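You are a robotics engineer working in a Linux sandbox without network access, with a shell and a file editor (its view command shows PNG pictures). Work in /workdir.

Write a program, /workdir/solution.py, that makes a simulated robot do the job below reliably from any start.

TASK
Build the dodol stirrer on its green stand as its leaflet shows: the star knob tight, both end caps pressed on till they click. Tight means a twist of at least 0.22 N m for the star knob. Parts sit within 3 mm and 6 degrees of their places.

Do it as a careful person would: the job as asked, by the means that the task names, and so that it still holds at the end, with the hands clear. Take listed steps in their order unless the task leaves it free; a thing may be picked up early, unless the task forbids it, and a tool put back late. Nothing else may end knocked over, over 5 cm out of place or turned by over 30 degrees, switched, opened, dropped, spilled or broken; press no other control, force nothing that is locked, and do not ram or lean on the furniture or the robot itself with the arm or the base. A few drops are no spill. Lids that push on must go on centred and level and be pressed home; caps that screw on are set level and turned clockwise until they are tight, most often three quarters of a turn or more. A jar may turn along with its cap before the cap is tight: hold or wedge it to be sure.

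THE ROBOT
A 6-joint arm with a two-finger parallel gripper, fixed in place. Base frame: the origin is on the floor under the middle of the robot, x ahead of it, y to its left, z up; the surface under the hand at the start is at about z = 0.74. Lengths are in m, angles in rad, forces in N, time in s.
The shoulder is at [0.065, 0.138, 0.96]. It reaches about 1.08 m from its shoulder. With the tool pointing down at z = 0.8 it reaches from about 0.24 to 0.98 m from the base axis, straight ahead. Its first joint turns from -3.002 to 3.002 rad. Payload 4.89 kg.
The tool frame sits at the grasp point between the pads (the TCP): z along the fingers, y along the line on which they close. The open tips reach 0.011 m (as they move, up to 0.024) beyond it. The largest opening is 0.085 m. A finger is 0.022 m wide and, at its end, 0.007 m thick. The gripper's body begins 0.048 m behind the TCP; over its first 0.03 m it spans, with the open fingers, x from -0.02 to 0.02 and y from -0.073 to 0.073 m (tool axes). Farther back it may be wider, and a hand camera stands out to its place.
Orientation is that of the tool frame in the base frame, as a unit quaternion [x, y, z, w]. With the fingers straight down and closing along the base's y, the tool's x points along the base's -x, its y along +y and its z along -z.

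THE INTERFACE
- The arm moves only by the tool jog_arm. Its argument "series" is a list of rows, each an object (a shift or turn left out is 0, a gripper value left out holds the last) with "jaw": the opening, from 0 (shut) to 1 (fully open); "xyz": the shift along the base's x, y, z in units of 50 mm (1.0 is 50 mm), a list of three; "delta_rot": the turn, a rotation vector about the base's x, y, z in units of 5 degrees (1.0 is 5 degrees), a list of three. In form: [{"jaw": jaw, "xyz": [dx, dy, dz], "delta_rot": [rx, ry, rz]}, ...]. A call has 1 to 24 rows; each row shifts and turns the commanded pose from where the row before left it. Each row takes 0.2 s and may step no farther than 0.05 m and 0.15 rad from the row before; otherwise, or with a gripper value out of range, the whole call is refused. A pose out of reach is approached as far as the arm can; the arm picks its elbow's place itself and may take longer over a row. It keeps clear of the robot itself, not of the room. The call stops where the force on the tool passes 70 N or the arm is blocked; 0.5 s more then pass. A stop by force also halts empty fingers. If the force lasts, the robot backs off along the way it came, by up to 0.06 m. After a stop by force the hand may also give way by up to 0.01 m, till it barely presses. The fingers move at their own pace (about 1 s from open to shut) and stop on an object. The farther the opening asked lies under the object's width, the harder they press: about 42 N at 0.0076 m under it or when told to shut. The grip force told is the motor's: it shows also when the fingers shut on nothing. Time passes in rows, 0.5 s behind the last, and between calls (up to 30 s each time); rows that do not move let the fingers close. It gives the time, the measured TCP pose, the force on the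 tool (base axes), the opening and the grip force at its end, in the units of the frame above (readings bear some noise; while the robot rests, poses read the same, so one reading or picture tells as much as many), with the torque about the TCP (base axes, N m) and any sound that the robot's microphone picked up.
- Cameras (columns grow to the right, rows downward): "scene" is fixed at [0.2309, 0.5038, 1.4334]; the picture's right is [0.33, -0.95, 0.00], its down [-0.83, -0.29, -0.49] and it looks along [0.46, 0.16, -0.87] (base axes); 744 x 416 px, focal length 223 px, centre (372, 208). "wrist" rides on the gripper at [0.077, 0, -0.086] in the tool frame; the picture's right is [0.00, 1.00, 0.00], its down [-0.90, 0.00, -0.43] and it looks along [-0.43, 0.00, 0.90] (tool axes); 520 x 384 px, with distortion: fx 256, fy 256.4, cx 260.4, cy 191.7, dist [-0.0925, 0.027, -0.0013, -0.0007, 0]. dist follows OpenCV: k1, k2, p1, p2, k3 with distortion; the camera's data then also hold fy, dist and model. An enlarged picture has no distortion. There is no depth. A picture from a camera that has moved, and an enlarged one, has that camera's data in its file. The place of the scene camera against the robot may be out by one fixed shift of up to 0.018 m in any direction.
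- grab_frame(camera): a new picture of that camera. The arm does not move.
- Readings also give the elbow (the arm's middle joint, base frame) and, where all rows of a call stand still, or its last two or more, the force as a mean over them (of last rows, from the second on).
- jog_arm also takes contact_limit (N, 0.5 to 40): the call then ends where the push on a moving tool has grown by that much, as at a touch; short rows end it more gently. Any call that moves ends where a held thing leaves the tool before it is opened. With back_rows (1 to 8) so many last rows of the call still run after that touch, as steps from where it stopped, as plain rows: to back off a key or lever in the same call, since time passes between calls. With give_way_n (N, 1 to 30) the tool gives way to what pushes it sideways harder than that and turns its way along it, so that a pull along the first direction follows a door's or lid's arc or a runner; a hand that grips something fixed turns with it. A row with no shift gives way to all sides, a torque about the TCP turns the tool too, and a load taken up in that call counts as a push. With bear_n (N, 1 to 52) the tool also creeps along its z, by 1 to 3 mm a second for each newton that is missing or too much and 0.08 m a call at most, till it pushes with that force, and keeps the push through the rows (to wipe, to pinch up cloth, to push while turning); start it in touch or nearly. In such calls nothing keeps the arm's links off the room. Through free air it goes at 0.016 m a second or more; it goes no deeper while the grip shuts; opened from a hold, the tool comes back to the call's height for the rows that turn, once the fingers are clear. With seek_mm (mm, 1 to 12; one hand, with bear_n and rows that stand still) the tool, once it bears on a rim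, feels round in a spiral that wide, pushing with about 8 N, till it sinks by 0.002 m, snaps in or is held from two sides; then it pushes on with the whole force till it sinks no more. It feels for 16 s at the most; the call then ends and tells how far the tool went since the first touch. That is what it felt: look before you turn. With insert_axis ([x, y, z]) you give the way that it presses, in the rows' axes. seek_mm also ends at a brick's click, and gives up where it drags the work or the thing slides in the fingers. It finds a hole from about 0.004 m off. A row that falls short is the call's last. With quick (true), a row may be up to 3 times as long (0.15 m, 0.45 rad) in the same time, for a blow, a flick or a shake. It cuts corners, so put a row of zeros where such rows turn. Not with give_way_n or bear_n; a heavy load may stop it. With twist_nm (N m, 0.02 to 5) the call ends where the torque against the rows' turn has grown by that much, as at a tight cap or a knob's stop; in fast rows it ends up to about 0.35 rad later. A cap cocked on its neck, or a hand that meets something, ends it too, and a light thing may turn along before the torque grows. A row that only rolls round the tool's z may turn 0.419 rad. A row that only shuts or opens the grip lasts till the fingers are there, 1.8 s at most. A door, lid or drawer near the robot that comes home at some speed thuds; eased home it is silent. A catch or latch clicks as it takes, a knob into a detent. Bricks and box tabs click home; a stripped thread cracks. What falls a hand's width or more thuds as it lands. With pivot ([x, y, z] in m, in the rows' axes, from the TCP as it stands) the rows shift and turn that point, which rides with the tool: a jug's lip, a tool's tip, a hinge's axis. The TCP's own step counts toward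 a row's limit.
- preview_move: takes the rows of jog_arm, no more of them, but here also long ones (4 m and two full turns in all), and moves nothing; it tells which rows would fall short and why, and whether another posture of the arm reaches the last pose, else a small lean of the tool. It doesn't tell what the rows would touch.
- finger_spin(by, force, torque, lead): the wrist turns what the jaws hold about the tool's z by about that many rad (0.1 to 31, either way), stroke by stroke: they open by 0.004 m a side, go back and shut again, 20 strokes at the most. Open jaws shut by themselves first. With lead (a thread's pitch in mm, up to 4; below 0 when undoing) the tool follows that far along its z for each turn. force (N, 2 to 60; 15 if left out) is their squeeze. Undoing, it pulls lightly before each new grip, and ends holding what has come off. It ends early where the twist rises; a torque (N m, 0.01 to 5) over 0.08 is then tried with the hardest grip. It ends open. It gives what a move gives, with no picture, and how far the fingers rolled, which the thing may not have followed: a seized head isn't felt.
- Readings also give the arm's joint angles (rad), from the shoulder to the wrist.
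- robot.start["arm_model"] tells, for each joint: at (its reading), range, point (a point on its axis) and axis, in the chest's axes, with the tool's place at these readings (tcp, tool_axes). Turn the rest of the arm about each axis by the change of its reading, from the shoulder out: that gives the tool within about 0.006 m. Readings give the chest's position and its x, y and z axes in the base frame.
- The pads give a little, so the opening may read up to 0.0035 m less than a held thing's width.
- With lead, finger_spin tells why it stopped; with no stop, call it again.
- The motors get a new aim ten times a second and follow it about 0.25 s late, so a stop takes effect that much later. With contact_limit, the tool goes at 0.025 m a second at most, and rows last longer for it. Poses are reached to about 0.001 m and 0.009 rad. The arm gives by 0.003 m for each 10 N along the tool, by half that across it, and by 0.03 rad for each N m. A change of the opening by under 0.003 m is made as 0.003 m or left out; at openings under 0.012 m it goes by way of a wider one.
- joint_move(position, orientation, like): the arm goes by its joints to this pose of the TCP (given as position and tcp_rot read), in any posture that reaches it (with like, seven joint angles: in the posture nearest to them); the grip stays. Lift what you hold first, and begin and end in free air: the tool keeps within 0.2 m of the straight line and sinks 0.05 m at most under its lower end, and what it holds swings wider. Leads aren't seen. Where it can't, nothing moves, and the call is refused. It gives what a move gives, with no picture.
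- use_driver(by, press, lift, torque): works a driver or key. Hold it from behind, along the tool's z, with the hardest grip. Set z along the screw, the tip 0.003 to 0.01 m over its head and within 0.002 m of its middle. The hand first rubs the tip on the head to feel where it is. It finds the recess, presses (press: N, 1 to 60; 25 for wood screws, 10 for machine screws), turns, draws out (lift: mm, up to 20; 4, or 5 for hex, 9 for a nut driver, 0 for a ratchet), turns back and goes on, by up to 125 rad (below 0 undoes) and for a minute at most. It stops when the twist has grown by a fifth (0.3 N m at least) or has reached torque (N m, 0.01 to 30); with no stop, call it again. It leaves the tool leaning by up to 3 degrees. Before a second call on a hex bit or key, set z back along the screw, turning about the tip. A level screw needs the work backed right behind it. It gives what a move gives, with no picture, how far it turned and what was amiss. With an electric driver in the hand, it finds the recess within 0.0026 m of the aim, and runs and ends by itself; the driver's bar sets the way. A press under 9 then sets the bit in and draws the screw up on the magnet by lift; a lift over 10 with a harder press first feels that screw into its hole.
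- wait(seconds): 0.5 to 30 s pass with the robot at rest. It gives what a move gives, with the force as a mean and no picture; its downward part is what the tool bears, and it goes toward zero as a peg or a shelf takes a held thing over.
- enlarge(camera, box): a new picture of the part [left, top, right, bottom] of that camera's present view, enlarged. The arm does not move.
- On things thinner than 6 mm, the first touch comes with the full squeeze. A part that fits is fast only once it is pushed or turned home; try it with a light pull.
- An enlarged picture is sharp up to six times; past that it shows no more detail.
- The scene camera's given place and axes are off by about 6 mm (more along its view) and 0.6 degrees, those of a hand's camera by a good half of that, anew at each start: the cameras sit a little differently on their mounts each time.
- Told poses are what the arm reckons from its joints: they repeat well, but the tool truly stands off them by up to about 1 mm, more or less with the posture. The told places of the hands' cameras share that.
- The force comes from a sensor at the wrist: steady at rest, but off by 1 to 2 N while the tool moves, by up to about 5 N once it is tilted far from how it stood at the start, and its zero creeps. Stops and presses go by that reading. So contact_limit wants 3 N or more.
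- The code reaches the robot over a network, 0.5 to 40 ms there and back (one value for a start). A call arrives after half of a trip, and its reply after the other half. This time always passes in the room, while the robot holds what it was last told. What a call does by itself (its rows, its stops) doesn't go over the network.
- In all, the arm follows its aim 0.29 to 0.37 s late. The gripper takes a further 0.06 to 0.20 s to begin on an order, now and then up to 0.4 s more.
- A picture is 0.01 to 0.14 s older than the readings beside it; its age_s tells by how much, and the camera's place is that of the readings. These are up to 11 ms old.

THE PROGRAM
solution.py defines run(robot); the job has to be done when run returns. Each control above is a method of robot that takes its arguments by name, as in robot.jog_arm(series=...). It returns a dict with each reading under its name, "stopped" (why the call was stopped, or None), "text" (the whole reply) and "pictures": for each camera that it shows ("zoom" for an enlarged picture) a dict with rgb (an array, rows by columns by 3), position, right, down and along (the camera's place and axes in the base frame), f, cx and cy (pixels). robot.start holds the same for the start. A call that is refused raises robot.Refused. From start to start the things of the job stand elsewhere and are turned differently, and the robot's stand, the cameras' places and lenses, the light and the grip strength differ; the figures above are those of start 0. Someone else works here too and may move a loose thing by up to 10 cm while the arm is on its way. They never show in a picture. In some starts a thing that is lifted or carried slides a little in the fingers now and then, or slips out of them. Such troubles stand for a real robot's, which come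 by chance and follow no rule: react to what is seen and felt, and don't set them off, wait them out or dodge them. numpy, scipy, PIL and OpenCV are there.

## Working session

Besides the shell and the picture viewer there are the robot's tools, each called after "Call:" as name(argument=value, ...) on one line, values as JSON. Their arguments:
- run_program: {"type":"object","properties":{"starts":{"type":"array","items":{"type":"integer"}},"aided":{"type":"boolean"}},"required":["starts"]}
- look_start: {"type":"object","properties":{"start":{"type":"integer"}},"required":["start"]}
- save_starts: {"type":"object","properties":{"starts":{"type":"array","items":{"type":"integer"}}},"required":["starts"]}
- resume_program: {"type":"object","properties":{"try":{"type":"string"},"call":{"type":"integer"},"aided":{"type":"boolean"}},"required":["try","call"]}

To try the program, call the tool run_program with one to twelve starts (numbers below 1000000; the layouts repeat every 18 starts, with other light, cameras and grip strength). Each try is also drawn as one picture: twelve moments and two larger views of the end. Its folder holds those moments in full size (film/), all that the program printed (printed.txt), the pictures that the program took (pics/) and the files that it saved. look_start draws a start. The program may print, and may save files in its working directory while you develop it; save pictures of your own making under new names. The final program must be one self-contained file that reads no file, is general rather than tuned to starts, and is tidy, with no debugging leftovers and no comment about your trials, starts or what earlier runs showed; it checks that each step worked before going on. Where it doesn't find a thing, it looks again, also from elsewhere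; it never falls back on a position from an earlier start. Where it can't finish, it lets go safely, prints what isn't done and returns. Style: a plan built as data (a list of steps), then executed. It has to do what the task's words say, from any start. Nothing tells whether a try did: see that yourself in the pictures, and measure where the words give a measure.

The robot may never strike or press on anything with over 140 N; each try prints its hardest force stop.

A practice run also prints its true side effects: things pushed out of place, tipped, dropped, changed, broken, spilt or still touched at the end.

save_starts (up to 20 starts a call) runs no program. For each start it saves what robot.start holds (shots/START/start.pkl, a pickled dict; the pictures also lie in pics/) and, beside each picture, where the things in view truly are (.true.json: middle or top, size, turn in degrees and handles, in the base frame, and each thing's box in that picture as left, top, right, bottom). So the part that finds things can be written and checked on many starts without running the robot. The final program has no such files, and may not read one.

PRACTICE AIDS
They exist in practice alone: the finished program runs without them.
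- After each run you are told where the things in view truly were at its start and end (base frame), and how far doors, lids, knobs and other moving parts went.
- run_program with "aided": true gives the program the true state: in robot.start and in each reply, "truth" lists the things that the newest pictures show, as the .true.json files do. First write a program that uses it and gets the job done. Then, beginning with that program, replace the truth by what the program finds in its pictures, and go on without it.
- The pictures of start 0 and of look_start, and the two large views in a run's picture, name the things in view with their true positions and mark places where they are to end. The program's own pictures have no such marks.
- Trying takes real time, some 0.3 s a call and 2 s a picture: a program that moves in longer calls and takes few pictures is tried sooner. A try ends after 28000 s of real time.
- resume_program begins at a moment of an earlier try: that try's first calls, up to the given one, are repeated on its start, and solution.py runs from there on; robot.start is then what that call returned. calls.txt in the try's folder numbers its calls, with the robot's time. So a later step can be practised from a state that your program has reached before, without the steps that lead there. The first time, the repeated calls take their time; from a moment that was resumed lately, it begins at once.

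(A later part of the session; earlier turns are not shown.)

```bash
cd /workdir/dev; cat p7_grips.py; cat t45.py t46.py rs.py
```

```text
from p6_motion import *  # DEV


# ---------------------------------------------------------------- choosing grips

def across(middle, width, face, headings, depths, cost=0.0, asides=(0,)):
    """Pinches whose closing line is level when the thing stands upright.

    `face` is the height and breadth of what the pads touch (no breadth: a round side). The fingertips pass its middle by
    one of the depths, the pads being set aside by one of the asides. Sizes are in mm, headings in degrees.
    """
    return [(np.array(middle), bearing(h * DEG), -EZ, width, face, depths, asides, cost) for h in headings]


def endways(middle, width, face, depths, cost, asides=(0,)):
    """A pinch whose closing line is the thing's axis."""
    return [(np.array(middle), EZ, EX, width, face, depths, asides, cost)]


JAW_CLEARANCE = 8 * MM
ASIDES = (0, -3.5, 3.5, -7, 7)
CAP_PINCHES = across((0, 0, 7.5), 18, (12, 0), [0], (-0.3, 1, 3, 5.5), 0, ASIDES) + endways((0, 0, 8), 16, (14, 14), (3, 7), 2)
PINCHES = {
    PAN: across((0, 0, 20), 10, (22, 0), range(0, 180, 15), (7, 12)),
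    SHAFT: across((0, 0, 101), 12, (24, 0), range(0, 360, 15), (5, 10))
    + across((0, 0, 67), 12, (30, 0), range(0, 360, 15), (5, 10), 0.3) + across((0, 0, 106), 12, (18, 0), range(0, 360, 15), (4,), 1)
    + across((0, 0, 16), 22, (26, 0), range(0, 360, 15), (7,), 2),
    PADDLE: across((0, 0, 56), 16, (14, 20), [90], (3, 6)) + across((0, 0, 56), 50, (14, 14), [0], (1, 3.5, 6, 9), 0.6, ASIDES)
    + across((0, 0, 36), 42, (20, 4), [0], (1, 2.5, 4, 6), 1.5, ASIDES) + endways((0, 5.5, 56), 16, (16, 4), (1.7,), 2)
    + [pinch for x in (-21, 21) for pinch in endways((x, 5.5, 56), 16, (7, 5), (0.9, 1.4), 2.5, (-5, 0, 5))],
    ARM: [pinch for x, cost in ((87, 0), (98, 0.3), (110, 1), (33, 2))
          for pinch in across((x, 0, 6.5), 44, (12, 20), [90], (0, 2.5, 5), cost)]
    + across((AXLE_X, 0, 64), 8, (24, 0), range(0, 180, 30), (13,), 3) + endways((100, 0, 6.5), 13, (20, 20), (12,), 3),
    KNOB: across((0, 0, 20), 39, (10, 12), [0, 30], (1, 4, 7), 0, ASIDES) + endways((0, 0, 13.5), 27, (16, 16), (4, 8), 2),
    BUSH: across((0, 0, 18), 31.6, (9, 0), [0], (1.5, 4, 7), 0, ASIDES) + across((0, 0, 6.5), 21, (10, 0), [0], (0, 2, 4), 1, ASIDES)
    + endways((0, 0, 11.5), 23, (16, 16), (4, 8), 2),
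    LARGE: across((0, 0, 16), 26.9, (11, 20), [0], (0, 2.5, 4.6)) + endways((30, 0, 5), 10, (14, 14), (7,), 3),
    SMALL: across((0, 0, 51), 14.1, (13, 13), [0], (2.5, 5.4)) + across((0, 0, 33), 24, (20, 0), range(0, 90, 15), (4, 10), 0.2)
    + across((0, 0, 5.7), 41, (8, 4), [0, 30, 60], (4,), 3),
    CRANK: across((0, 0, 7), 26.9, (12, 20), [90], (0, 3, 5.5)) + across((28, 0, 4), 17.8, (6, 20), [90], (0.5, 2.7, 6), 1.5)
    + across((54.2, 0, 36), 20.6, (16, 0), range(0, 180, 30), (0.5, 4, 9), 3),
    YELLOW: CAP_PINCHES, BLUE: CAP_PINCHES,
}


class Grip:
    """A way to hold a kind: the tool's pose in the thing's frame, the width between the pads and what speaks against it."""

    def __init__(self, kind, T, width, cost):
        self.kind, self.T, self.width, self.cost = kind, T, width, cost
        self.slant = np.arccos(np.clip(-T[2, 2], -1, 1))

    def clear(self, opening, way=None):
        """Whether the hand keeps off the thing, also while it is drawn back along a way given in the thing's frame."""
        points = self.kind.shape.cloud(max(1.5 * MM, self.kind.shape.radius / 30))
        backs = [np.zeros(3)] if way is None else np.arange(3 * MM, min(2 * self.kind.shape.radius, 0.08), 4 * MM)[:, None] * way
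        return not any(Hand.at(opening).touches(apply(inv(moved(self.T, back)), points), 0.7 * MM) for back in backs)

    def fits(self):
        return self.clear(self.width + 3 * MM) and self.clear(self.width + 9 * MM)


@functools.cache
def grips(kind):
    """All the grips of a kind. The less of their face the pads cover, the more a grip costs."""
    found = []
    grid = np.stack(np.meshgrid(*[np.linspace(-0.5, 0.5, 9)] * 2), -1).reshape(-1, 2)
    for middle, axis, down, width, face, depths, asides, cost in PINCHES[kind]:
        touched = (grid * face) @ [down, np.cross(axis, down)]
        angles = np.arange(-24, 24) * 7.5 * DEG if kind.fold or down[2] else [0]
        signs = (1,) if kind.fold % 2 == 0 and down[2] and kind is not SHAFT else (1, -1)
        for angle, sign, depth, aside in itertools.product(angles, signs, depths, asides):
            y, z = sign * axis, rot(angle * axis) @ down
            x = np.cross(y, z)
            inside = np.minimum(depth - touched @ z, 11 - np.abs(touched @ x - aside))
            share = np.clip(inside / 2.5, 0, 1).mean()
            if share > 0.25:
                T = pose(np.array([x, y, z]).T, (middle + aside * x + depth * z) * MM - tip_reach(width * MM) * z)
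                found.append(Grip(kind, T, width * MM, cost + 4 * (1 - share) ** 2 + 0.06 * abs(aside)))
    return found


@functools.cache
def grip_table(kind):
    return [np.array([getattr(grip, name) for grip in grips(kind)]) for name in ('T', 'width', 'slant', 'cost')]


def twins(kind, T):
    """The poses that put a thing in the same place. The shaft's square tells its three arms apart."""
    if kind.fold == 0 and tilt(T) > 2 * DEG:
        T = T @ spin(np.arctan2(T[2, 1], T[2, 0]))
    count = 1 if kind is SHAFT else kind.fold or 24
    return [T @ spin(2 * np.pi * k / count) for k in range(count)]


def way_out(tool):
    """The steepest direction in which the pads slide off what they hold."""
    return unit(EZ - tool[2, 1] * tool[:3, 1])


def awkwardness(rise):
    """What speaks against a hand whose axes rise by so much: leaning fingers, and one finger lower than the other."""
    lean, slope = np.arccos(np.clip(-rise[..., 2], -1, 1)), np.abs(rise[..., 1])
    return np.where((lean < 70 * DEG) & (slope < 0.65), 0.5 * (lean / (45 * DEG)) ** 2 + 2 * slope ** 2, np.inf)


def jaw_room(space, tool, width):
    """How wide to open round a thing at a tool pose, narrowly where room is short: (cost, opening)."""
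    best = np.inf, width + JAW_CLEARANCE
    shut = space.hand_gap(tool, width)
    poses = [tool] if abs(tool[2, 1]) < 0.05 else [tool, moved(tool, 25 * MM * way_out(tool))]
    for clearance, cost in ((JAW_CLEARANCE, 0), (JAW_CLEARANCE / 2, 1.5)):
        if shut >= 1 and cost + 2.5 / shut < best[0]:
            gap = min(shut, *(space.hand_gap(T, width + clearance) for T in poses))
            best = min(best, (cost + 2.5 / gap if gap >= 1 else np.inf, width + clearance))
    return best


def strain(space, tool, width):
    """What speaks against closing or opening the hand at a pose; infinite where it can't be done."""
    cost = awkwardness(tool[2, :3])
    if cost < np.inf:
        cost = cost + jaw_room(space, tool, width)[0]
    if cost == np.inf:
        return np.inf
    low, high = space.arm.joints(tool), space.arm.joints(moved(tool, 0.09 * EZ))
    room = 0 if low is None or high is None else min(space.arm_gap(low), space.arm_gap(high))
    if room < 4:
        return np.inf
    cost += sum(4 for T in space.room.mishaps if np.linalg.norm((T - tool)[:3, 3]) < 8 * MM and T[:3, 2] @ tool[:3, 2] > 0.96)
    return cost + 4 / room - 0.5 + 0.004 * low[5] ** 4 + 0.1 / high[2] ** 2


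class Place:
    """A pose in which a thing may be taken or left, with what each grip costs there.

    The thing may be let go above it by `drop`; `slant_cost` speaks against grips that are not along its axis.
    `entry` is the depth of the opening that it has to go down there.
    """

    def __init__(self, kind, T, space, cost=0.0, drop=0.0, slant_cost=0.0, entry=0.0):
        self.kind, self.T, self.space, self.step = kind, T, space, None
        self.cost, self.drop, self.slant_cost, self.entry = cost, drop, slant_cost, entry
        self.twins = np.array(twins(kind, moved(T, drop * EZ)))
        self.known = {}

    def bounds(self):
        """The least that each grip can cost with each twin, judged by the hand's lean and its outermost points alone."""
        poses, widths, slants, _ = grip_table(self.kind)
        rise = np.einsum('tj,gjk->gtk', self.twins[:, 2, :3], poses[:, :3, :3])
        bounds = awkwardness(rise) + self.slant_cost * (slants[:, None] / (45 * DEG)) ** 2
        for width in np.unique(widths):
            g, t = np.nonzero(np.isfinite(bounds) & (widths == width)[:, None])
            tools = self.twins[t] @ poses[g]
            points = Hand.at(width).extremes @ tools[:, :3, :3].transpose(0, 2, 1) + tools[:, None, :3, 3]
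            sunk = (points[..., 2] < self.space.ground(points) + 0.5 * MM).any(1)
            bounds[g[sunk], t[sunk]] = np.inf
        return bounds

    def hold(self, number):
        """The cost of a grip here, and the twin of the thing's pose that it goes with."""
        if number not in self.known:
            self.known[number] = self.best_twin(grips(self.kind)[number], self.twins[np.isfinite(self.bounds[number])])
        return self.known[number]

    def best_twin(self, grip, poses):
        for cost, k in sorted((strain(self.space, T @ grip.T, grip.width), k) for k, T in enumerate(poses)):
            back = poses[k][:3, :3].T @ way_out(poses[k] @ grip.T)
            if cost < np.inf and grip.clear(grip.width + JAW_CLEARANCE, back):
                return cost + self.slant_cost * (grip.slant / (45 * DEG)) ** 2, poses[k]
        return np.inf, None


def hop(start, end, limit=np.inf):
    """The cheapest grip that serves at two places: (cost, number of the grip). A poor grip counts double for fitting."""
    best = limit, None
    if limit > end.cost:
        own, last = grip_table(start.kind)[3] * (2 if end.step else 1) + end.cost, end.bounds.min(1)
        least = own + start.bounds.min(1) + last
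        for number in np.argsort(least):
            if least[number] + 0.3 >= best[0]:
                break
            if grips(start.kind)[number].fits and own[number] + start.hold(number)[0] + last[number] < best[0]:
                best = min(best, (own[number] + start.hold(number)[0] + end.hold(number)[0], number), key=lambda option: option[0])
    return (np.inf, None) if best[1] is None else best


def ease(thing, space):
    """The cost of the best grip on a thing where it lies."""
    place = Place(thing.kind, thing.T, space)
    return hop(place, place)[0]


def fingertip_poses(thing):
    """Poses in which the shut fingertips, leaning in various ways, rest on a thing over its centre of weight."""
    alone, tips = Space(Room(thing, []), [thing]), Hand.at(0.0).tip_points
    spot = apply(thing.T, thing.kind.weight_at)
    for azimuth, lean, roll in itertools.product(range(0, 360, 30), (0, 15, 30, 40, 48, 56), (0, 90, -90)):
        R = tool_facing(azimuth * DEG, lean * DEG) @ spin(roll * DEG)[:3, :3]
        points = tips @ R.T
        place = spot - points[points[:, 2] < points[:, 2].min() + 0.5 * MM].mean(0)
        yield pose(R, place + (alone.ground(points + place) - (points + place)[:, 2]).max() * EZ)


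def way_to_drag(thing, space):
    """How to slide a low thing to where it can be gripped: (the hand's pose on it, the shift), or None."""
    points = apply(thing.T, thing.kind.shape.cloud())
    tools = [(strain(space, T, 0.0), T) for T in fingertip_poses(thing) if T[2, 3] < TABLE_Z + 0.07]
    tools = sorted((tool for tool in tools if tool[0] < np.inf), key=lambda tool: tool[0])[:8]
    best = np.inf, None
    for length, azimuth in itertools.product((0.02, 0.04, 0.06), range(0, 360, 30)) if tools else ():
        way = length * bearing(azimuth * DEG)
        on_table = apply(inv(space.room.frame), thing.middle + way)[1] > space.room.front
        if on_table and all(space.gap(points + share * way, -1.5) >= 1 for share in (0.35, 0.7, 1)):
            cost = 40 * length + ease(Thing(thing.kind, moved(thing.T, way)), space)
            for there, T in tools if cost < best[0] else ():
                further = max(strain(space, moved(T, share * way), 0.0) for share in (0.5, 1))
                best = min(best, (cost + there + further, (T, way)), key=lambda option: option[0])
    return best[1]


def free_spots(space, room, radius, count):
    """Places on the bare table with the most room round them and within easy reach."""
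    points = table_grid(room.frame, (-0.45, room.side - 0.02), (room.front, 0.1))
    bare = np.pad(space.ground(points) < TABLE_Z + 0.5 * MM, 1)
    around = 3 * MM * cv2.distanceTransform(bare.astype(np.uint8), cv2.DIST_L2, 5)[1:-1, 1:-1]
    reach = np.linalg.norm((points - space.arm.base)[..., :2], axis=-1)
    merit = np.minimum(around - radius, 0.09) - 0.3 * np.maximum(np.abs(reach - 0.58) - 0.08, 0)
    merit -= 0.04 * np.linalg.norm(points - room.frame[:3, 3], axis=-1)
    merit[around < radius + 15 * MM] = -np.inf
    spots = []
    while len(spots) < count and merit.max() > -np.inf:
        spots.append(points.reshape(-1, 3)[merit.argmax()])
        merit[np.linalg.norm(points - spots[-1], axis=-1) < 0.15] = -np.inf
    return spots


def steadiness(kind, R):
    """How far a kind that rests in an attitude may be tipped before it falls over."""
    points = (kind.shape.corners - kind.weight_at) @ R.T
    feet = points[points[:, 2] < points[:, 2].min() + 0.3 * MM, :2]
    return np.arctan2(-ConvexHull(feet, qhull_options='QJ').equations[:, 2].max(), -points[:, 2].min())


def lying_attitudes(kind, now):
    """The ways in which a kind may be laid down, the more upright first: the steady ones and the one nearest to a pose."""
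    likeness_to_now = lambda R: max(twin[2, :3] @ R[2] for twin in (now @ spin(2 * np.pi * k / (kind.fold or 24)) for k in range(kind.fold or 24)))
    nearest = max(rests(kind), key=likeness_to_now)
    return [R for R in rests(kind)[1:] if R is nearest or steadiness(kind, R) > 4.5 * DEG and R[2, 2] > -0.7]


def resting_places(kind, space, spots, R):
    """Places where a thing may wait on the table in an attitude."""
    places, lying = [], R[2, 2] < 0.99
    drops = (0,) if kind not in (YELLOW, BLUE, KNOB, BUSH) else (0, 3) if lying else (0, 3, 6)
    count = 8 if lying else 1 if kind.fold in (0, 6) else 4
    period = 2 * np.pi / (1 if lying or kind is SHAFT else kind.fold or 1)
    for (rank, spot), k, drop in itertools.product(enumerate(spots), range(count), drops):
        turn = spin(k * period / count)[:3, :3] @ R
        T = pose(turn, spot - turn @ kind.shape.middle)
        T[2, 3] += TABLE_Z - apply(T, kind.shape.corners)[:, 2].min()
        places.append(Place(kind, T, space, 0.2 * rank + (0.6 if lying else 0.15) * drop, drop * MM))
    return places


def way_to(start, goals, stages, toll):
    """The first hop on the cheapest way to one of the goals: (cost, number of the grip, place).

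    `stages` makes the lists of places to change grip at, the better sort first; each change costs the toll. A way that
    leads from a better sort to a worse one is taken only if there is no other.
    """
    def cheapest(place, ends, limit=np.inf):
        best = np.inf, None, None
        for end, further in ends:
            cost, number = hop(place, end, min(limit, best[0]) - further)
            best = min(best, (cost + further, number, end), key=lambda option: option[0])
        return best

    ends, stages = [(goal, 0.0) for goal in goals], [functools.cache(stage) for stage in stages]
    best = cheapest(start, ends)
    for rank, stage in enumerate(stages + stages[:-1] if goals and hop(start, start)[1] is not None else ()):
        if best[0] > ((rank + 1) * (toll + 1) if rank < len(stages) else 1000):
            onward = [(place, toll + cheapest(place, ends, best[0] - toll)[0]) for place in stage()]
            onward = sorted((end for end in onward if end[1] < np.inf), key=lambda end: end[1])
            best = min(best, cheapest(start, onward, best[0]), key=lambda option: option[0])
            ends = ends + onward[:6]
    return best
from rs import *
from collections import Counter
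for run,name in (('019_start190','trouble1'),('016_start46',38)):
    w=restore(run,name)
    th=w.room.one(SHAFT); print(L(w,th.T),w.room.side,w.room.back)
    sp=w.lookout.space([th]); rows=[]
    start=Place(SHAFT,th.T,sp)
    for n,g in enumerate(grips(SHAFT)):
        tool=th.T@g.T
        if not np.isfinite(start.bounds[n]).any(): continue
        lean=np.arccos(-tool[2,2])/DEG
        q=sp.arm.joints(tool); hi=sp.arm.joints(moved(tool,0.09*EZ))
        if q is None or hi is None: rows.append('reach'); continue
        jr=jaw_room(sp,tool,g.width)[0]
        if jr==np.inf: rows.append('jaw'); continue
        ag=min(sp.arm_gap(q),sp.arm_gap(hi))
        if ag<4: rows.append('arm%d'%(ag//10*10)); continue
        if not g.fits: rows.append('fits'); continue
        if start.hold(n)[0]==np.inf: rows.append('clear'); continue
        rows.append('ok slant %d z%d'%(g.slant/DEG,(g.T[:3,3]+g.T[:3,2]*tip_reach(g.width))[2]/MM//10*10))
    print(sorted(Counter(rows).items()))
    step=w.plan[1]; goal=Place(SHAFT,w.seat(step),sp,0,0,2,30*MM); goal.step=step
    for k,st in enumerate(w.stages(th,sp)):
        pl=st()
        print(' stage',k,len(pl),round(tilt(pl[0].T)/DEG),'from start',[float(round(hop(start,p)[0],1)) for p in pl],'to goal',[float(round(hop(p,goal)[0],1)) for p in pl])
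from rs import *
w=restore('019_start194','trouble2')
sp=w.lookout.space([w.held]); arm=w.driver.arm
for q in ([0.976,1.168,0.846,0.784,0.616,0.283],[0.977,1.129,0.845,0.742,0.616,0.283],[0.977,1.15,0.845,0.76,0.616,0.283]):
    q=np.array(q); c,r=arm.balls(q)
    pts=(c[:,None]+r[:,None,None]*sp.BALL).reshape(-1,3)
    d=pts[:,2]-sp.ground(pts); k=d.argmin()
    print(sp.arm_gap(q),'least height over things',d[k]/MM,'at',apply(inv(w.room.frame),pts[k])/MM,'ball',k//len(sp.BALL))
"""restores a worker from a debug pickle (development only)"""
import pickle,glob,sys,time
from measure import draw
from sheet import sheet
import p8_survey,p9_work
from p9_work import *
for m in (p8_survey,p9_work): m.note=lambda *a,**k:None; m.motion=lambda *a:0; m.snapshot=lambda *a:None
KINDS={k.name:k for k in (STAND,BOARD,LEAFLET,PAN,SHAFT,PADDLE,ARM,KNOB,BUSH,LARGE,SMALL,CRANK,YELLOW,BLUE,SQUARE,CAP_HOLE,HANDLES)}
class R: pass
def unpack(d,w):
    rgb=cv2.imdecode(d['jpg'],1); t=d['told']
    v=View(dict(rgb=rgb,right=t[:3,0],down=t[:3,1],along=t[:3,2],position=t[:3,3],f=d['f'],cx=d['centre'][0]+0.5,cy=d['centre'][1]+0.5),w.driver.cameras[d['cam']])
    v.hidden=d['hidden'].astype(float); v.tool=d['tool']; return v
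def restore(run,name):
    run=glob.glob('/workdir/runs/'+run+'*')[0]
    name='%03d'%name if isinstance(name,int) else name
    D=pickle.load(open(f'{run}/dbg/{name}.pkl','rb')); r=R(); r.start=pickle.load(open(f'{run}/dbg/start.pkl','rb'))
    w=Worker(r,leaflet_plan()); w.driver.reply=D['reply']
    for k,(m,t) in D['cams'].items(): w.driver.cameras[k].mount=m; w.driver.cameras[k].table=t
    things=[]
    for n,T,fitted,level,held in D['things']:
        th=Thing(KINDS[n],T); th.fitted,th.level,th.sure=fitted,level,True; things.append(th)
        if held: w.held=th; w.grip=D['grip']; w.width=w.driver.width
    room=w.lookout.room=Room(things[0],things); room.side,room.back,room.unseen_height=D['side'],D['back'],0
    for s in w.plan:
        c=[t for t in things if t.fitted and t.kind is s.kind and apart(s.kind,t.T,w.seat(s))<0.02 or t.fitted and t.kind is s.kind and s.kind is not PADDLE]
        if c: s.thing=c[0]
    w.D=D; w.view=unpack(D['view'],w) if 'view' in D else None; w.views=[unpack(v,w) for v in D.get('views',[])]
    w.show=[(KINDS[n],T) for n,T in D.get('show',[])]
    return w
def L(w,T):
    T=inv(w.room.frame)@T; return '<%.1f %.1f %.1f h%.1f t%.1f>'%(*T[:3,3]/MM,heading(T)/DEG,tilt(T)/DEG)
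```

```bash
cd /workdir/dev; cat p8_survey.py
```

```text
from p7_grips import *  # DEV


# ---------------------------------------------------------------- keeping track of the things

INVENTORY = [(BOARD, 1), (PAN, 1), (ARM, 1), (LARGE, 1), (SMALL, 1), (BUSH, 1), (YELLOW, 1), (BLUE, 1), (KNOB, 1),
             (PADDLE, 3), (CRANK, 1), (SHAFT, 1)]
# Points of the table to look at, in the stand's frame, each with the direction to look from; a round for each attempt.
SURVEY = [[((0.28, -0.24), 90), ((0.3, 0.08), 90), ((-0.03, 0.02), 90), ((-0.15, -0.25), 90)],
          [((0.4, 0.15), 30), ((0.42, -0.2), 0), ((0.1, -0.1), 180), ((-0.32, 0.05), 130), ((-0.25, -0.3), 180)]]
NEARBY = np.array([0.1, 0.1, 0.15, 0.006, 0.006, 0.002])
ON_SPOT = np.array([0.005] * 3 + [0.0005] * 3)
TURNING = np.array([1e-6, 1e-6, 0.03, 1e-6, 1e-6, 1e-6])


class Lookout:
    """Moves the hand's camera about and keeps the room's model true to what the cameras show."""

    def __init__(self, driver):
        self.driver = driver
        self.room = None
        self.ready = False

    def space(self, without=(), besides=()):
        return Space(self.room, [*self.room.but(*without), *besides], self.driver.arm, self.room.unseen_height)

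    def find_stand(self):
        """Finds the stand in the scene camera's picture, swinging the arm out of the way if need be."""
        driver, nothing = self.driver, Room(None, [])
        for swing_by in (0, 0.5, -1.0):
            if swing_by:
                high = driver.arm.tool_pose(driver.joints + swing_by * np.eye(6)[0])
                driver.straight(moved(high, max(TABLE_Z + 0.38 - high[2, 3], 0) * EZ))
            view = driver.enlarge('scene', [0, 0, driver.scene.width, driver.scene.height])
            for score, T in find(STAND, [view], nothing, table_grid(shift(z=TABLE_Z), (-1.05, 1.05), (-1.05, 1.05))):
                return spin(heading(T), (*T[:2, 3], TABLE_Z)), view
        raise Trouble('the stand is not to be seen')

    def in_sight(self, thing, tool=None):
        """The share of a thing's outline that the hand's camera shows from a tool pose."""
        eye = self.driver.eye('wrist', tool)
        wide = Eye(eye.told, 4 * eye.f, 9000, 9000, source=eye.source)
        points = apply(inv(eye.camera) @ thing.T, outline(thing.kind.shape, thing.T, wide, count=60)[1])
        faces = np.r_[self.driver.hand_in_view(), apply(inv(eye.camera), self.room.faces_round(thing))]
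        return (eye.inside(eye.pixels(points)) & ~covered(points, faces)).sum() / max(len(points), 1)

    def view_from(self, point, distance, azimuth, slant=0, suits=lambda tool: True):
        """Brings the camera to a pose near the one asked from which it sees a point; tells whether there is one."""
        space, arm = self.space(), self.driver.arm
        changes = itertools.product((1, 0.85, 1.2), (0, 12, 24, 36, -12), (0, 20, -20, 40, -40, 70, -70))
        for scale, pitch, turn in sorted(changes, key=lambda c: 100 * abs(1 - c[0]) + abs(c[1]) + 0.5 * abs(c[2])):
            T = viewpoint(point, scale * distance, heading(self.room.frame) + (azimuth + turn) * DEG, (slant + pitch) * DEG)
            q = arm.joints(T)
            if q is not None and min(space.arm_gap(q), space.hand_gap(T, self.driver.width, 15)) >= 12:
                if suits(T) and self.driver.travel(T, space):
                    return True
        return False

    def view_of(self, thing, sides=(90, 0, 180)):
        """Brings the camera to where it sees a thing well, from one of some sides; gives the side."""
        outwards = (np.arctan2(*(thing.middle - self.driver.arm.base)[1::-1]) - heading(self.room.frame)) / DEG
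        for share, side in itertools.product((0.75, 0.5, 0), sides):
            if self.view_from(thing.middle, 0.32 + 0.5 * thing.kind.shape.radius, outwards + side, 0,
                              lambda tool: self.in_sight(thing, tool) >= share):
                return side
        return None

    def sweep_table(self, stops):
        """Wide pictures of the table from both cameras."""
        driver, frame, views = self.driver, self.room.frame, []
        lens = driver.eye('wrist')
        for point, azimuth in stops:
            if self.view_from(apply(frame, (*point, 0)), 0.52, azimuth):
                views.append(driver.panorama('wrist', np.array([0, 0, lens.width, 0.65 * lens.height]), 2.9))
        pixels = driver.scene.project(apply(frame, list(itertools.product((-0.3, 0.6), (-0.42, 0.28), (0, 0.1)))))
        return views + [driver.panorama('scene', np.r_[pixels.min(0), pixels.max(0)], 3.0)]

    def first_look(self):
        """Finds the stand, the walls and all the parts, and learns how the cameras sit."""
        driver, cameras = self.driver, self.driver.cameras
        for camera in cameras.values():
            camera.mount = np.eye(4)
        rough, first_view = self.find_stand()
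        stand = Thing(STAND, rough)
        room = self.room = Room(stand, [stand])
        views = self.sweep_table(SURVEY[0])
        for camera in cameras.values():
            camera.table = table_tone([view for view in views if view.source is camera], room.frame)
        room.things.append(Thing(LEAFLET, find_leaflet(views, room.frame)))
        for azimuth in (180, 90, 0, -50):
            if self.view_from(apply(room.frame, 0.05 * EX), 0.38, azimuth):
                views.append(driver.close_up('wrist', apply(rough, STAND.shape.corners)))
        near = [view for view in views if view.source is cameras['wrist']]
        room.things = [stand]
        _, T = sighting(STAND, stand.middle, near, Room(None, []), 'upright', 0.04)
        stand.T = spin(heading(T), (*T[:2, 3], TABLE_Z))
        calibrate([stand], near, [cameras['wrist']], [6, 4, 3, 2, 1.5, 1, 0.7], room)
        cameras['scene'].mount = inv(first_view.told) @ stand.T @ inv(rough) @ first_view.told
        calibrate([stand], views, list(cameras.values()), [4, 3, 2, 1], room)
        room.things.append(Thing(LEAFLET, find_leaflet(views, room.frame)))
        room.side = table_edge(views, room.frame, (0.42, 0.75), (-0.42, 0.3))
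        room.back = table_edge(views, room.frame @ spin(np.pi / 2), (0.22, 0.5), (-0.5, -0.28))
        self.search(views, INVENTORY[:3], [])
        marks = [thing for thing in room.things if thing.kind is STAND or thing.level]
        calibrate(marks, views, list(cameras.values()), [3, 2, 1.5, 1, 0.7, 0.5], room)
        stand.views, self.ready = near, True
        self.take_stock(views)

    def missing(self):
        return [(kind, count - len(self.room.all(kind))) for kind, count in INVENTORY if len(self.room.all(kind)) < count]

    def search(self, views, wanted, refuted):
        room = self.room
        region = table_grid(room.frame, (-0.6, room.side + 0.02), (-0.47, room.back))
        region[..., 2] = Space(room, [thing for thing in room.things if thing.fitted]).ground(region)
        for kind, count in wanted:
            for score, T in find(kind, views, room, region, count, [thing.T for thing in refuted if thing.kind is kind]):
                thing = Thing(kind, T, views)
                room.things.append(thing)
                self.settle(thing)
                note('found', kind.name, score, thing)  # LOG

    def doubtful(self):
        return [thing for thing in self.room.things if thing.loose and not thing.sure]

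    def take_stock(self, views=()):
        """Makes sure of the loose things and finds the missing ones, from further viewpoints if need be."""
        room, known, refuted = self.room, list(self.room.things), []
        room.unseen_height = UNSEEN_HEIGHT
        views = list(views) or self.sweep_table(SURVEY[0])
        for thing in room.things:
            thing.sure = thing.sure and thing.loose and self.still_there(thing, views)
        for stops in [[], [], *SURVEY[1:], [], []]:
            if self.missing() and stops:
                views += self.sweep_table(stops)
            self.search(views, self.missing(), [thing for thing in refuted if thing not in known])
            while self.doubtful():
                thing = min(self.doubtful(), key=lambda thing: np.linalg.norm(thing.middle - self.driver.tool[:3, 3]))
                if not self.confirm(thing, views):
                    room.things.remove(thing)
                    refuted.append(thing)
        for thing in sorted(refuted, key=lambda thing: -thing.score):
            alone = all(np.linalg.norm(other.middle - thing.middle) > 8 * MM for other in room.all(thing.kind))
            if thing.score > 0.42 and alone and thing.kind in dict(self.missing()):
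                room.things.append(thing)
        room.unseen_height = 0.0
        snapshot(self, views)  # LOG

    def still_there(self, thing, views):
        T, support = refine(thing.kind, thing.T, views, [2, 1, 0.8], NEARBY, self.room.faces_round(thing))
        return support > 0.45 and apart(thing.kind, T, thing.T) < 3 * MM

    def confirm(self, thing, views):
        """Takes a closer look at what seems to be a thing, from a second side if the first leaves doubt."""
        kind, room = thing.kind, self.room
        close, sides, thing.score = [], [90, 0, 180], 0.45
        while len(close) < 2 and (side := self.view_of(thing, sides)) is not None:
            sides.remove(side)
            close.append(self.glance(apply(thing.T, kind.shape.corners), 15 * MM))
            others = room.faces_round(thing)
            T, support = refine(kind, thing.T, close, [3, 2, 1.2, 0.8], FREE, others)
            if kind is PAN:
                T, support = refine(kind, self.by_handles(T, close[-1], others), close, [1.2, 0.8], FREE, others)
            score = credibility(kind, T, support, close, others)
            for which in ('resting', 'any') if kind is not PAN else ():
                if score < 0.65:
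                    elsewhere = Room(room.stand, room.but(thing))
                    score, T = max((score, T), sighting(kind, thing.middle, close, elsewhere, which), key=lambda entry: entry[0])
            note('confirm', kind.name, score, support, view=close[-1], show=[(kind, T)])  # LOG
            thing.score = score - 0.08 * thing.mishaps
            if score > 0.42:
                thing.views = close + [view for view in views if refine(kind, T, [view], [1.5, 0.8], ON_SPOT, others, 120)[1] > 0.4]
                thing.T = refine(kind, T, thing.views, [1.5, 1, 0.6], FREE, others)[0]
                self.settle(thing)
                self.tell_arms_apart(thing)
            thing.sure = thing.score > 0.65
            if thing.sure or score < 0.2:
                break
        thing.sure = thing.score > 0.55
        if close and thing.score > 0.42:
            self.tell_ends_apart(thing, close[-1])
            note('   now', thing, truth=thing)  # LOG
        views += close
        return thing.sure

    def tell_ends_apart(self, thing, view):
        """Looks at the ends of a cap and turns its frame over if need be: only its underside has a hole."""
        if thing.kind not in (YELLOW, BLUE):
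            return
        T, others = thing.T, self.room.faces_round(thing)
        ends, right = [T, turned(T, np.pi * T[:3, 0], thing.middle)], 0.0
        along = (np.arctan2(T[1, 2], T[0, 2]) - heading(self.room.frame)) / DEG
        for azimuth in (None, along, along + 180):
            if abs(right) > 0.3:
                break
            if azimuth is not None:
                if not self.view_from(thing.middle, 0.32, azimuth, 24):
                    continue
                view = self.glance(apply(T, thing.kind.shape.corners))
            facing = T[:3, 2] @ unit(view.camera[:3, 3] - thing.middle)
            hole = ends[int(facing > 0)]
            if abs(facing) > 0.35 and len(outline(CAP_HOLE.shape, hole, view, others)[0]) > 0.6 * len(outline(CAP_HOLE.shape, hole, view)[0]):
                support = refine(CAP_HOLE, hole, [view], [1, 0.6, 0.4], 2 * ON_SPOT, others)[1]
                note('hole', support, facing, view=view, show=[(CAP_HOLE, hole)])  # LOG
                right -= np.sign(facing) * (support - 0.45)
                thing.views = thing.views + [view]
        thing.T = refine(thing.kind, ends[int(right < 0)], thing.views, [1.5, 1, 0.6], FREE, others)[0]
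        self.settle(thing)

    @staticmethod
    def by_handles(T, view, others):
        """The pan's pose, turned to where a view shows the most of its handles."""
        others = np.r_[others, apply(T, Shape(pan_bowl()).faces)]
        fits = [refine(HANDLES, T @ spin(turn), [view], [3, 1.5, 0.9], TURNING, others, 120) for turn in np.arange(-90, 90, 3) * DEG]
        return max(fits, key=lambda fit: (fit[1] - 0.15) * len(outline(HANDLES.shape, fit[0], view, others, 1000)[0]))[0]

    def tell_arms_apart(self, thing):
        """Turns the shaft's frame to the one arm of the three that is in line with its square."""
        if thing.kind is SHAFT:
            view = self.glance(apply(thing.T, SQUARE.shape.corners))
            poses = [thing.T @ spin(k * 120 * DEG) for k in range(3)]
            fits = [refine(SQUARE, T, [view], [1.5, 0.8, 0.4, 0.25], np.array([0.02] * 3 + [0.002] * 3)) for T in poses]
            k = int(np.argmax([support for _, support in fits]))
            note('square', [support for _, support in fits], view=view, show=[(SQUARE, fits[k][0])])  # LOG
            thing.T = poses[k]

    def settle(self, thing):
        """Where a thing is about to lie flat on what is under it, or stands in a holder, makes its pose exactly that."""
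        kind, room = thing.kind, self.room
        down = -thing.T[2, :3]
        turns = [spin(a)[:3, :3] for a in np.arange(0, 2 * np.pi, 2 * np.pi / (kind.fold or 360))]
        flat = max((turn @ -R[2] for R in rests(kind) for turn in turns), key=lambda way: way @ down)
        off = np.arccos(np.clip(flat @ down, -1, 1))
        T = turned(thing.T, swing(thing.T[:3, :3] @ flat, -EZ), thing.middle)
        points = apply(T, kind.shape.corners)
        feet = points[points[:, 2] < points[:, 2].min() + 0.6 * MM]
        ground = Space(room, room.but(thing)).ground(feet + 0.08 * (feet.mean(0) - feet))
        level = min(TABLE_Z + np.array([0, 8, 10, 15]) * MM, key=lambda z: abs(z - np.median(ground)))
        even = np.abs(ground - level).max() < 0.7 * MM
        slack = max(2.5 * MM / kind.shape.radius, 2 * DEG) if even else 0.5 * MM / kind.shape.radius
        thing.level = kind is BOARD or off < slack and abs(feet[0, 2] - level) < (7 if even else 1.5) * MM
        T[2, 3] += (TABLE_Z if kind is BOARD else level) - points[:, 2].min()
        if kind is PADDLE and tilt(thing.T) < 30 * DEG:
            thing.level = False
            for holder in [holder for holder in room.holders() if apart(kind, thing.T, holder) < 10 * MM]:
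                T, thing.level = nearest_twin(kind, holder, thing.T), True
        if thing.level:
            thing.T = refine(kind, T, thing.views[-3:] if thing.sure else thing.views, [2, 1, 0.6], ON_LEVEL, room.faces_round(thing))[0]

    def glance(self, points, margin=8 * MM):
        return self.driver.close_up('wrist', (np.asarray(points)[:, None] + margin * sphere(8)).reshape(-1, 3))

    def observe(self, thing):
        """Takes a picture of a loose thing, from where the hand is if it shows there, and fits its pose anew."""
        kind, others = thing.kind, self.room.faces_round(thing)
        if self.in_sight(thing) < 0.45:
            self.view_of(thing)
        view = self.glance(apply(thing.T, kind.shape.corners))
        T, support = refine(kind, thing.T, [view], [4, 2.5, 1.5, 0.9, 0.6], NEARBY, others)
        score = credibility(kind, T, support, [view], others)
        note('observe', kind.name, support, score, apart(kind, T, thing.T) / MM, view=view, show=[(kind, T)])  # LOG
        if score < 0.36:
            thing.sure = False
            raise Trouble(f'the {kind.name} is not where it was seen')
        thing.views = (thing.views if apart(kind, T, thing.T) < 4 * MM else []) + [view]
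        thing.T = refine(kind, T, thing.views, [1.2, 0.8, 0.5], FREE, others)[0]
        self.settle(thing)
        note('   now', thing, truth=thing)  # LOG
```

```bash
cd /workdir/dev; cat edit.py build.py; sed -n '/^class Arm/,$p' p2_parts.py; grep -n "def rests" -A22 p4_search.py p2_parts.py p5b_find.py p3_fit.py | head -60
```

```text
def sub(f,a,b):
    s=open(f).read(); assert s.count(a)==1,(f,s.count(a),a); open(f,'w').write(s.replace(a,b))
def cut(f,a,b,new):
    """replaces from the start of a up to the start of b"""
    s=open(f).read(); assert s.count(a)==1,(f,s.count(a),a); i=s.index(a); j=s.index(b,i+1) if b else len(s); open(f,'w').write(s[:i]+new+s[j:])
"""python build.py [final] : joins the parts into solution.py"""
import sys
final='final' in sys.argv
out=''
for f in 'p1_geometry p2_parts p3_fit p4_search p5_room p5b_find p6_motion p7_grips p8_survey p9_work'.split():
    lines=[l for l in open(f'/workdir/dev/{f}.py').read().split('\n') if not l.endswith('# DEV') and not (final and l.endswith('# LOG'))]
    out+=('\n\n\n' if out else '')+'\n'.join(lines).strip('\n')
if not final: out+='\n\n\n'+open('/workdir/dev/devlog.py').read()
open(sys.argv[-1] if sys.argv[-1].endswith('.py') and len(sys.argv)>1 else '/workdir/solution.py','w').write(out.rstrip('\n')+'\n')
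class Arm:
    """Kinematics of the arm in its elbow-up posture; the lengths come from the robot's own model."""

    def __init__(self, start):
        model = start['arm_model']
        points, axes = np.array(model['point']), np.array(model['axis'])
        self.limits = np.delete(np.array(model['range']), 2, 0)
        self.base = points[0] + start['chest position']
        self.padding = 0.0
        flat = lambda v: np.linalg.norm(v - (v @ axes[1]) * axes[1])
        self.upper, self.fore = flat(points[3] - points[1]), flat(points[4] - points[3])
        self.side = (points[5] - points[0]) @ axes[1]
        self.wrist = -(points[6] - points[5]) @ axes[5]
        self.tool = (np.array(model['tcp']) - points[5]) @ axes[6]

    def joints(self, T, margin=0.06):
        """Joint angles for a tool pose, or None if it is out of easy reach."""
        axis = T[:3, 2]
        centre = T[:3, 3] - self.tool * axis - self.base
        radius = np.hypot(centre[0], centre[1])
        if radius < 0.22:
            return None
        q1 = np.arctan2(centre[1], centre[0]) - np.arcsin(self.side / radius)
        out, side = bearing(q1), bearing(q1 + np.pi / 2)
        if abs(axis @ side) > 0.94:
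            return None
        link = unit(np.cross(axis, side))
        end = centre - self.wrist * link
        x, z = end @ out, end[2]
        cosine = (x * x + z * z - self.upper ** 2 - self.fore ** 2) / (2 * self.upper * self.fore)
        if not -0.85 < cosine < np.cos(0.1 + 2 * margin):
            return None
        q3 = np.arccos(cosine)
        q2 = np.arctan2(x, z) - np.arctan2(self.fore * np.sin(q3), self.upper + self.fore * cosine)
        q4 = q2 + q3 - np.arctan2(-link[2], link @ out)
        q = np.array([q1, q2, q3, q4, np.arccos(axis @ side), np.arctan2(np.cross(T[:3, 0], link) @ axis, -link @ T[:3, 0])])
        within = (q > self.limits[:, 0] + margin).all() and (q < self.limits[:, 1] - margin).all()
        return q if within and q4 > -0.5 and self.off_forearm(T, q) else None

    def off_forearm(self, T, q):
        """Whether the gripper's body and its camera keep off the forearm."""
        _, elbow, end, *_ = self.chain(q)
        points, way = apply(T, np.array([-0.07 * EZ, -0.12 * EZ, (0.081, 0, -0.099)])) - elbow, end - elbow
        feet = np.clip(points @ way / self.fore ** 2, 0, 1.03)[:, None] * way
        return (np.linalg.norm(points - feet, axis=1) > [0.11, 0.11, 0.068]).all()

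    def chain(self, q):
        out, side = bearing(q[0]), bearing(q[0] + np.pi / 2)
        lean = lambda a: np.sin(a) * out + np.cos(a) * EZ
        elbow = self.base + self.upper * lean(q[1])
        end = elbow + self.fore * lean(q[1] + q[2])
        link = lean(q[1] + q[2] - q[3] + np.pi / 2)
        axis = np.cos(q[4]) * side - np.sin(q[4]) * np.cross(link, side)
        return side, elbow, end, link, axis

    def tool_pose(self, q):
        side, _, end, link, axis = self.chain(q)
        x = -np.cos(q[5]) * link - np.sin(q[5]) * np.cross(axis, link)
        return pose(np.array([x, np.cross(axis, x), axis]).T, end + self.side * side + self.wrist * link + self.tool * axis)

    def balls(self, q):
        """Centres and radii of balls that wrap the links."""
        side, elbow, end, link, axis = self.chain(q)
        corner = end + self.side * side
        centre = corner + self.wrist * link
        runs = [(self.base + 0.138 * side, elbow + 0.138 * side, 0.058, 6), (elbow + 0.14 * side, elbow + 0.01 * side, 0.064, 3),
                (elbow + 0.007 * side, end + 0.007 * side + 0.012 * unit(end - elbow), 0.056, 11), (end - 0.012 * side, corner, 0.054, 5),
                (corner - 0.012 * link, centre + 0.01 * link, 0.052, 4), (centre - 0.02 * axis, centre + 0.09 * axis, 0.047, 4)]
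        return (np.concatenate([np.linspace(a, b, n) for a, b, _, n in runs]),
                np.concatenate([np.full(n, r + self.padding) for _, _, r, n in runs]))

    def faces(self, q, opening):
        """Faces that stand for the arm and the hand where they hide things from a camera."""
        ball = lathe([(0, -1), (0.85, -0.7), (1.15, 0), (0.85, 0.7), (0, 1)], 6).faces / MM
        hand = [apply(self.tool_pose(q) @ T, block(*2 * half[:2] / MM, -half[2] / MM, half[2] / MM).faces) for T, half in Hand.at(opening).boxes]
        return np.concatenate(hand + [centre + radius * ball for centre, radius in zip(*self.balls(q))])
p4_search.py:32:def rests(kind):
p4_search.py-33-    """The attitudes in which a kind lies still on a level top, the upright one first."""
p4_search.py-34-    planes = ConvexHull(kind.shape.corners - kind.weight_at).equations
p4_search.py-35-    planes = planes[np.argsort(-planes[:, 3])]
p4_search.py-36-    plumb = -planes[:, 3:] * planes[:, :3]
p4_search.py-37-    steady = (plumb @ planes[:, :3].T + planes[:, 3]).max(1) < 0.005 * MM
p4_search.py-38-    downs = []
p4_search.py-39-    for down in planes[steady, :3]:
p4_search.py-40-        alike = np.array([apply(spin(a), down) for a in np.arange(0, 2 * np.pi, 2 * np.pi / (kind.fold or 48))])
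p4_search.py-41-        if all((alike @ known).max() < np.cos(12 * DEG) for known in downs):
p4_search.py-42-            downs.append(down)
p4_search.py-43-    return [rot(swing(down, -EZ)) for down in sorted(downs, key=lambda down: down[2])]
p4_search.py-44-
p4_search.py-45-
p4_search.py-46-def template_size(kind):
p4_search.py-47-    return np.clip(kind.shape.radius / (1.4 * MM), 18, 45)
p4_search.py-48-
p4_search.py-49-
p4_search.py-50-@functools.cache
p4_search.py-51-def attitudes(kind, which):
p4_search.py-52-    """Turns to try, with the height of the middle for each: 'upright', 'resting' or 'any'."""
p4_search.py-53-    step = 4.5 / template_size(kind)
p4_search.py-54-    headings = lambda fold: [spin(a)[:3, :3] for a in np.linspace(0, 2 * np.pi / fold, int(2 * np.pi / fold / step) + 1, endpoint=False)]
```

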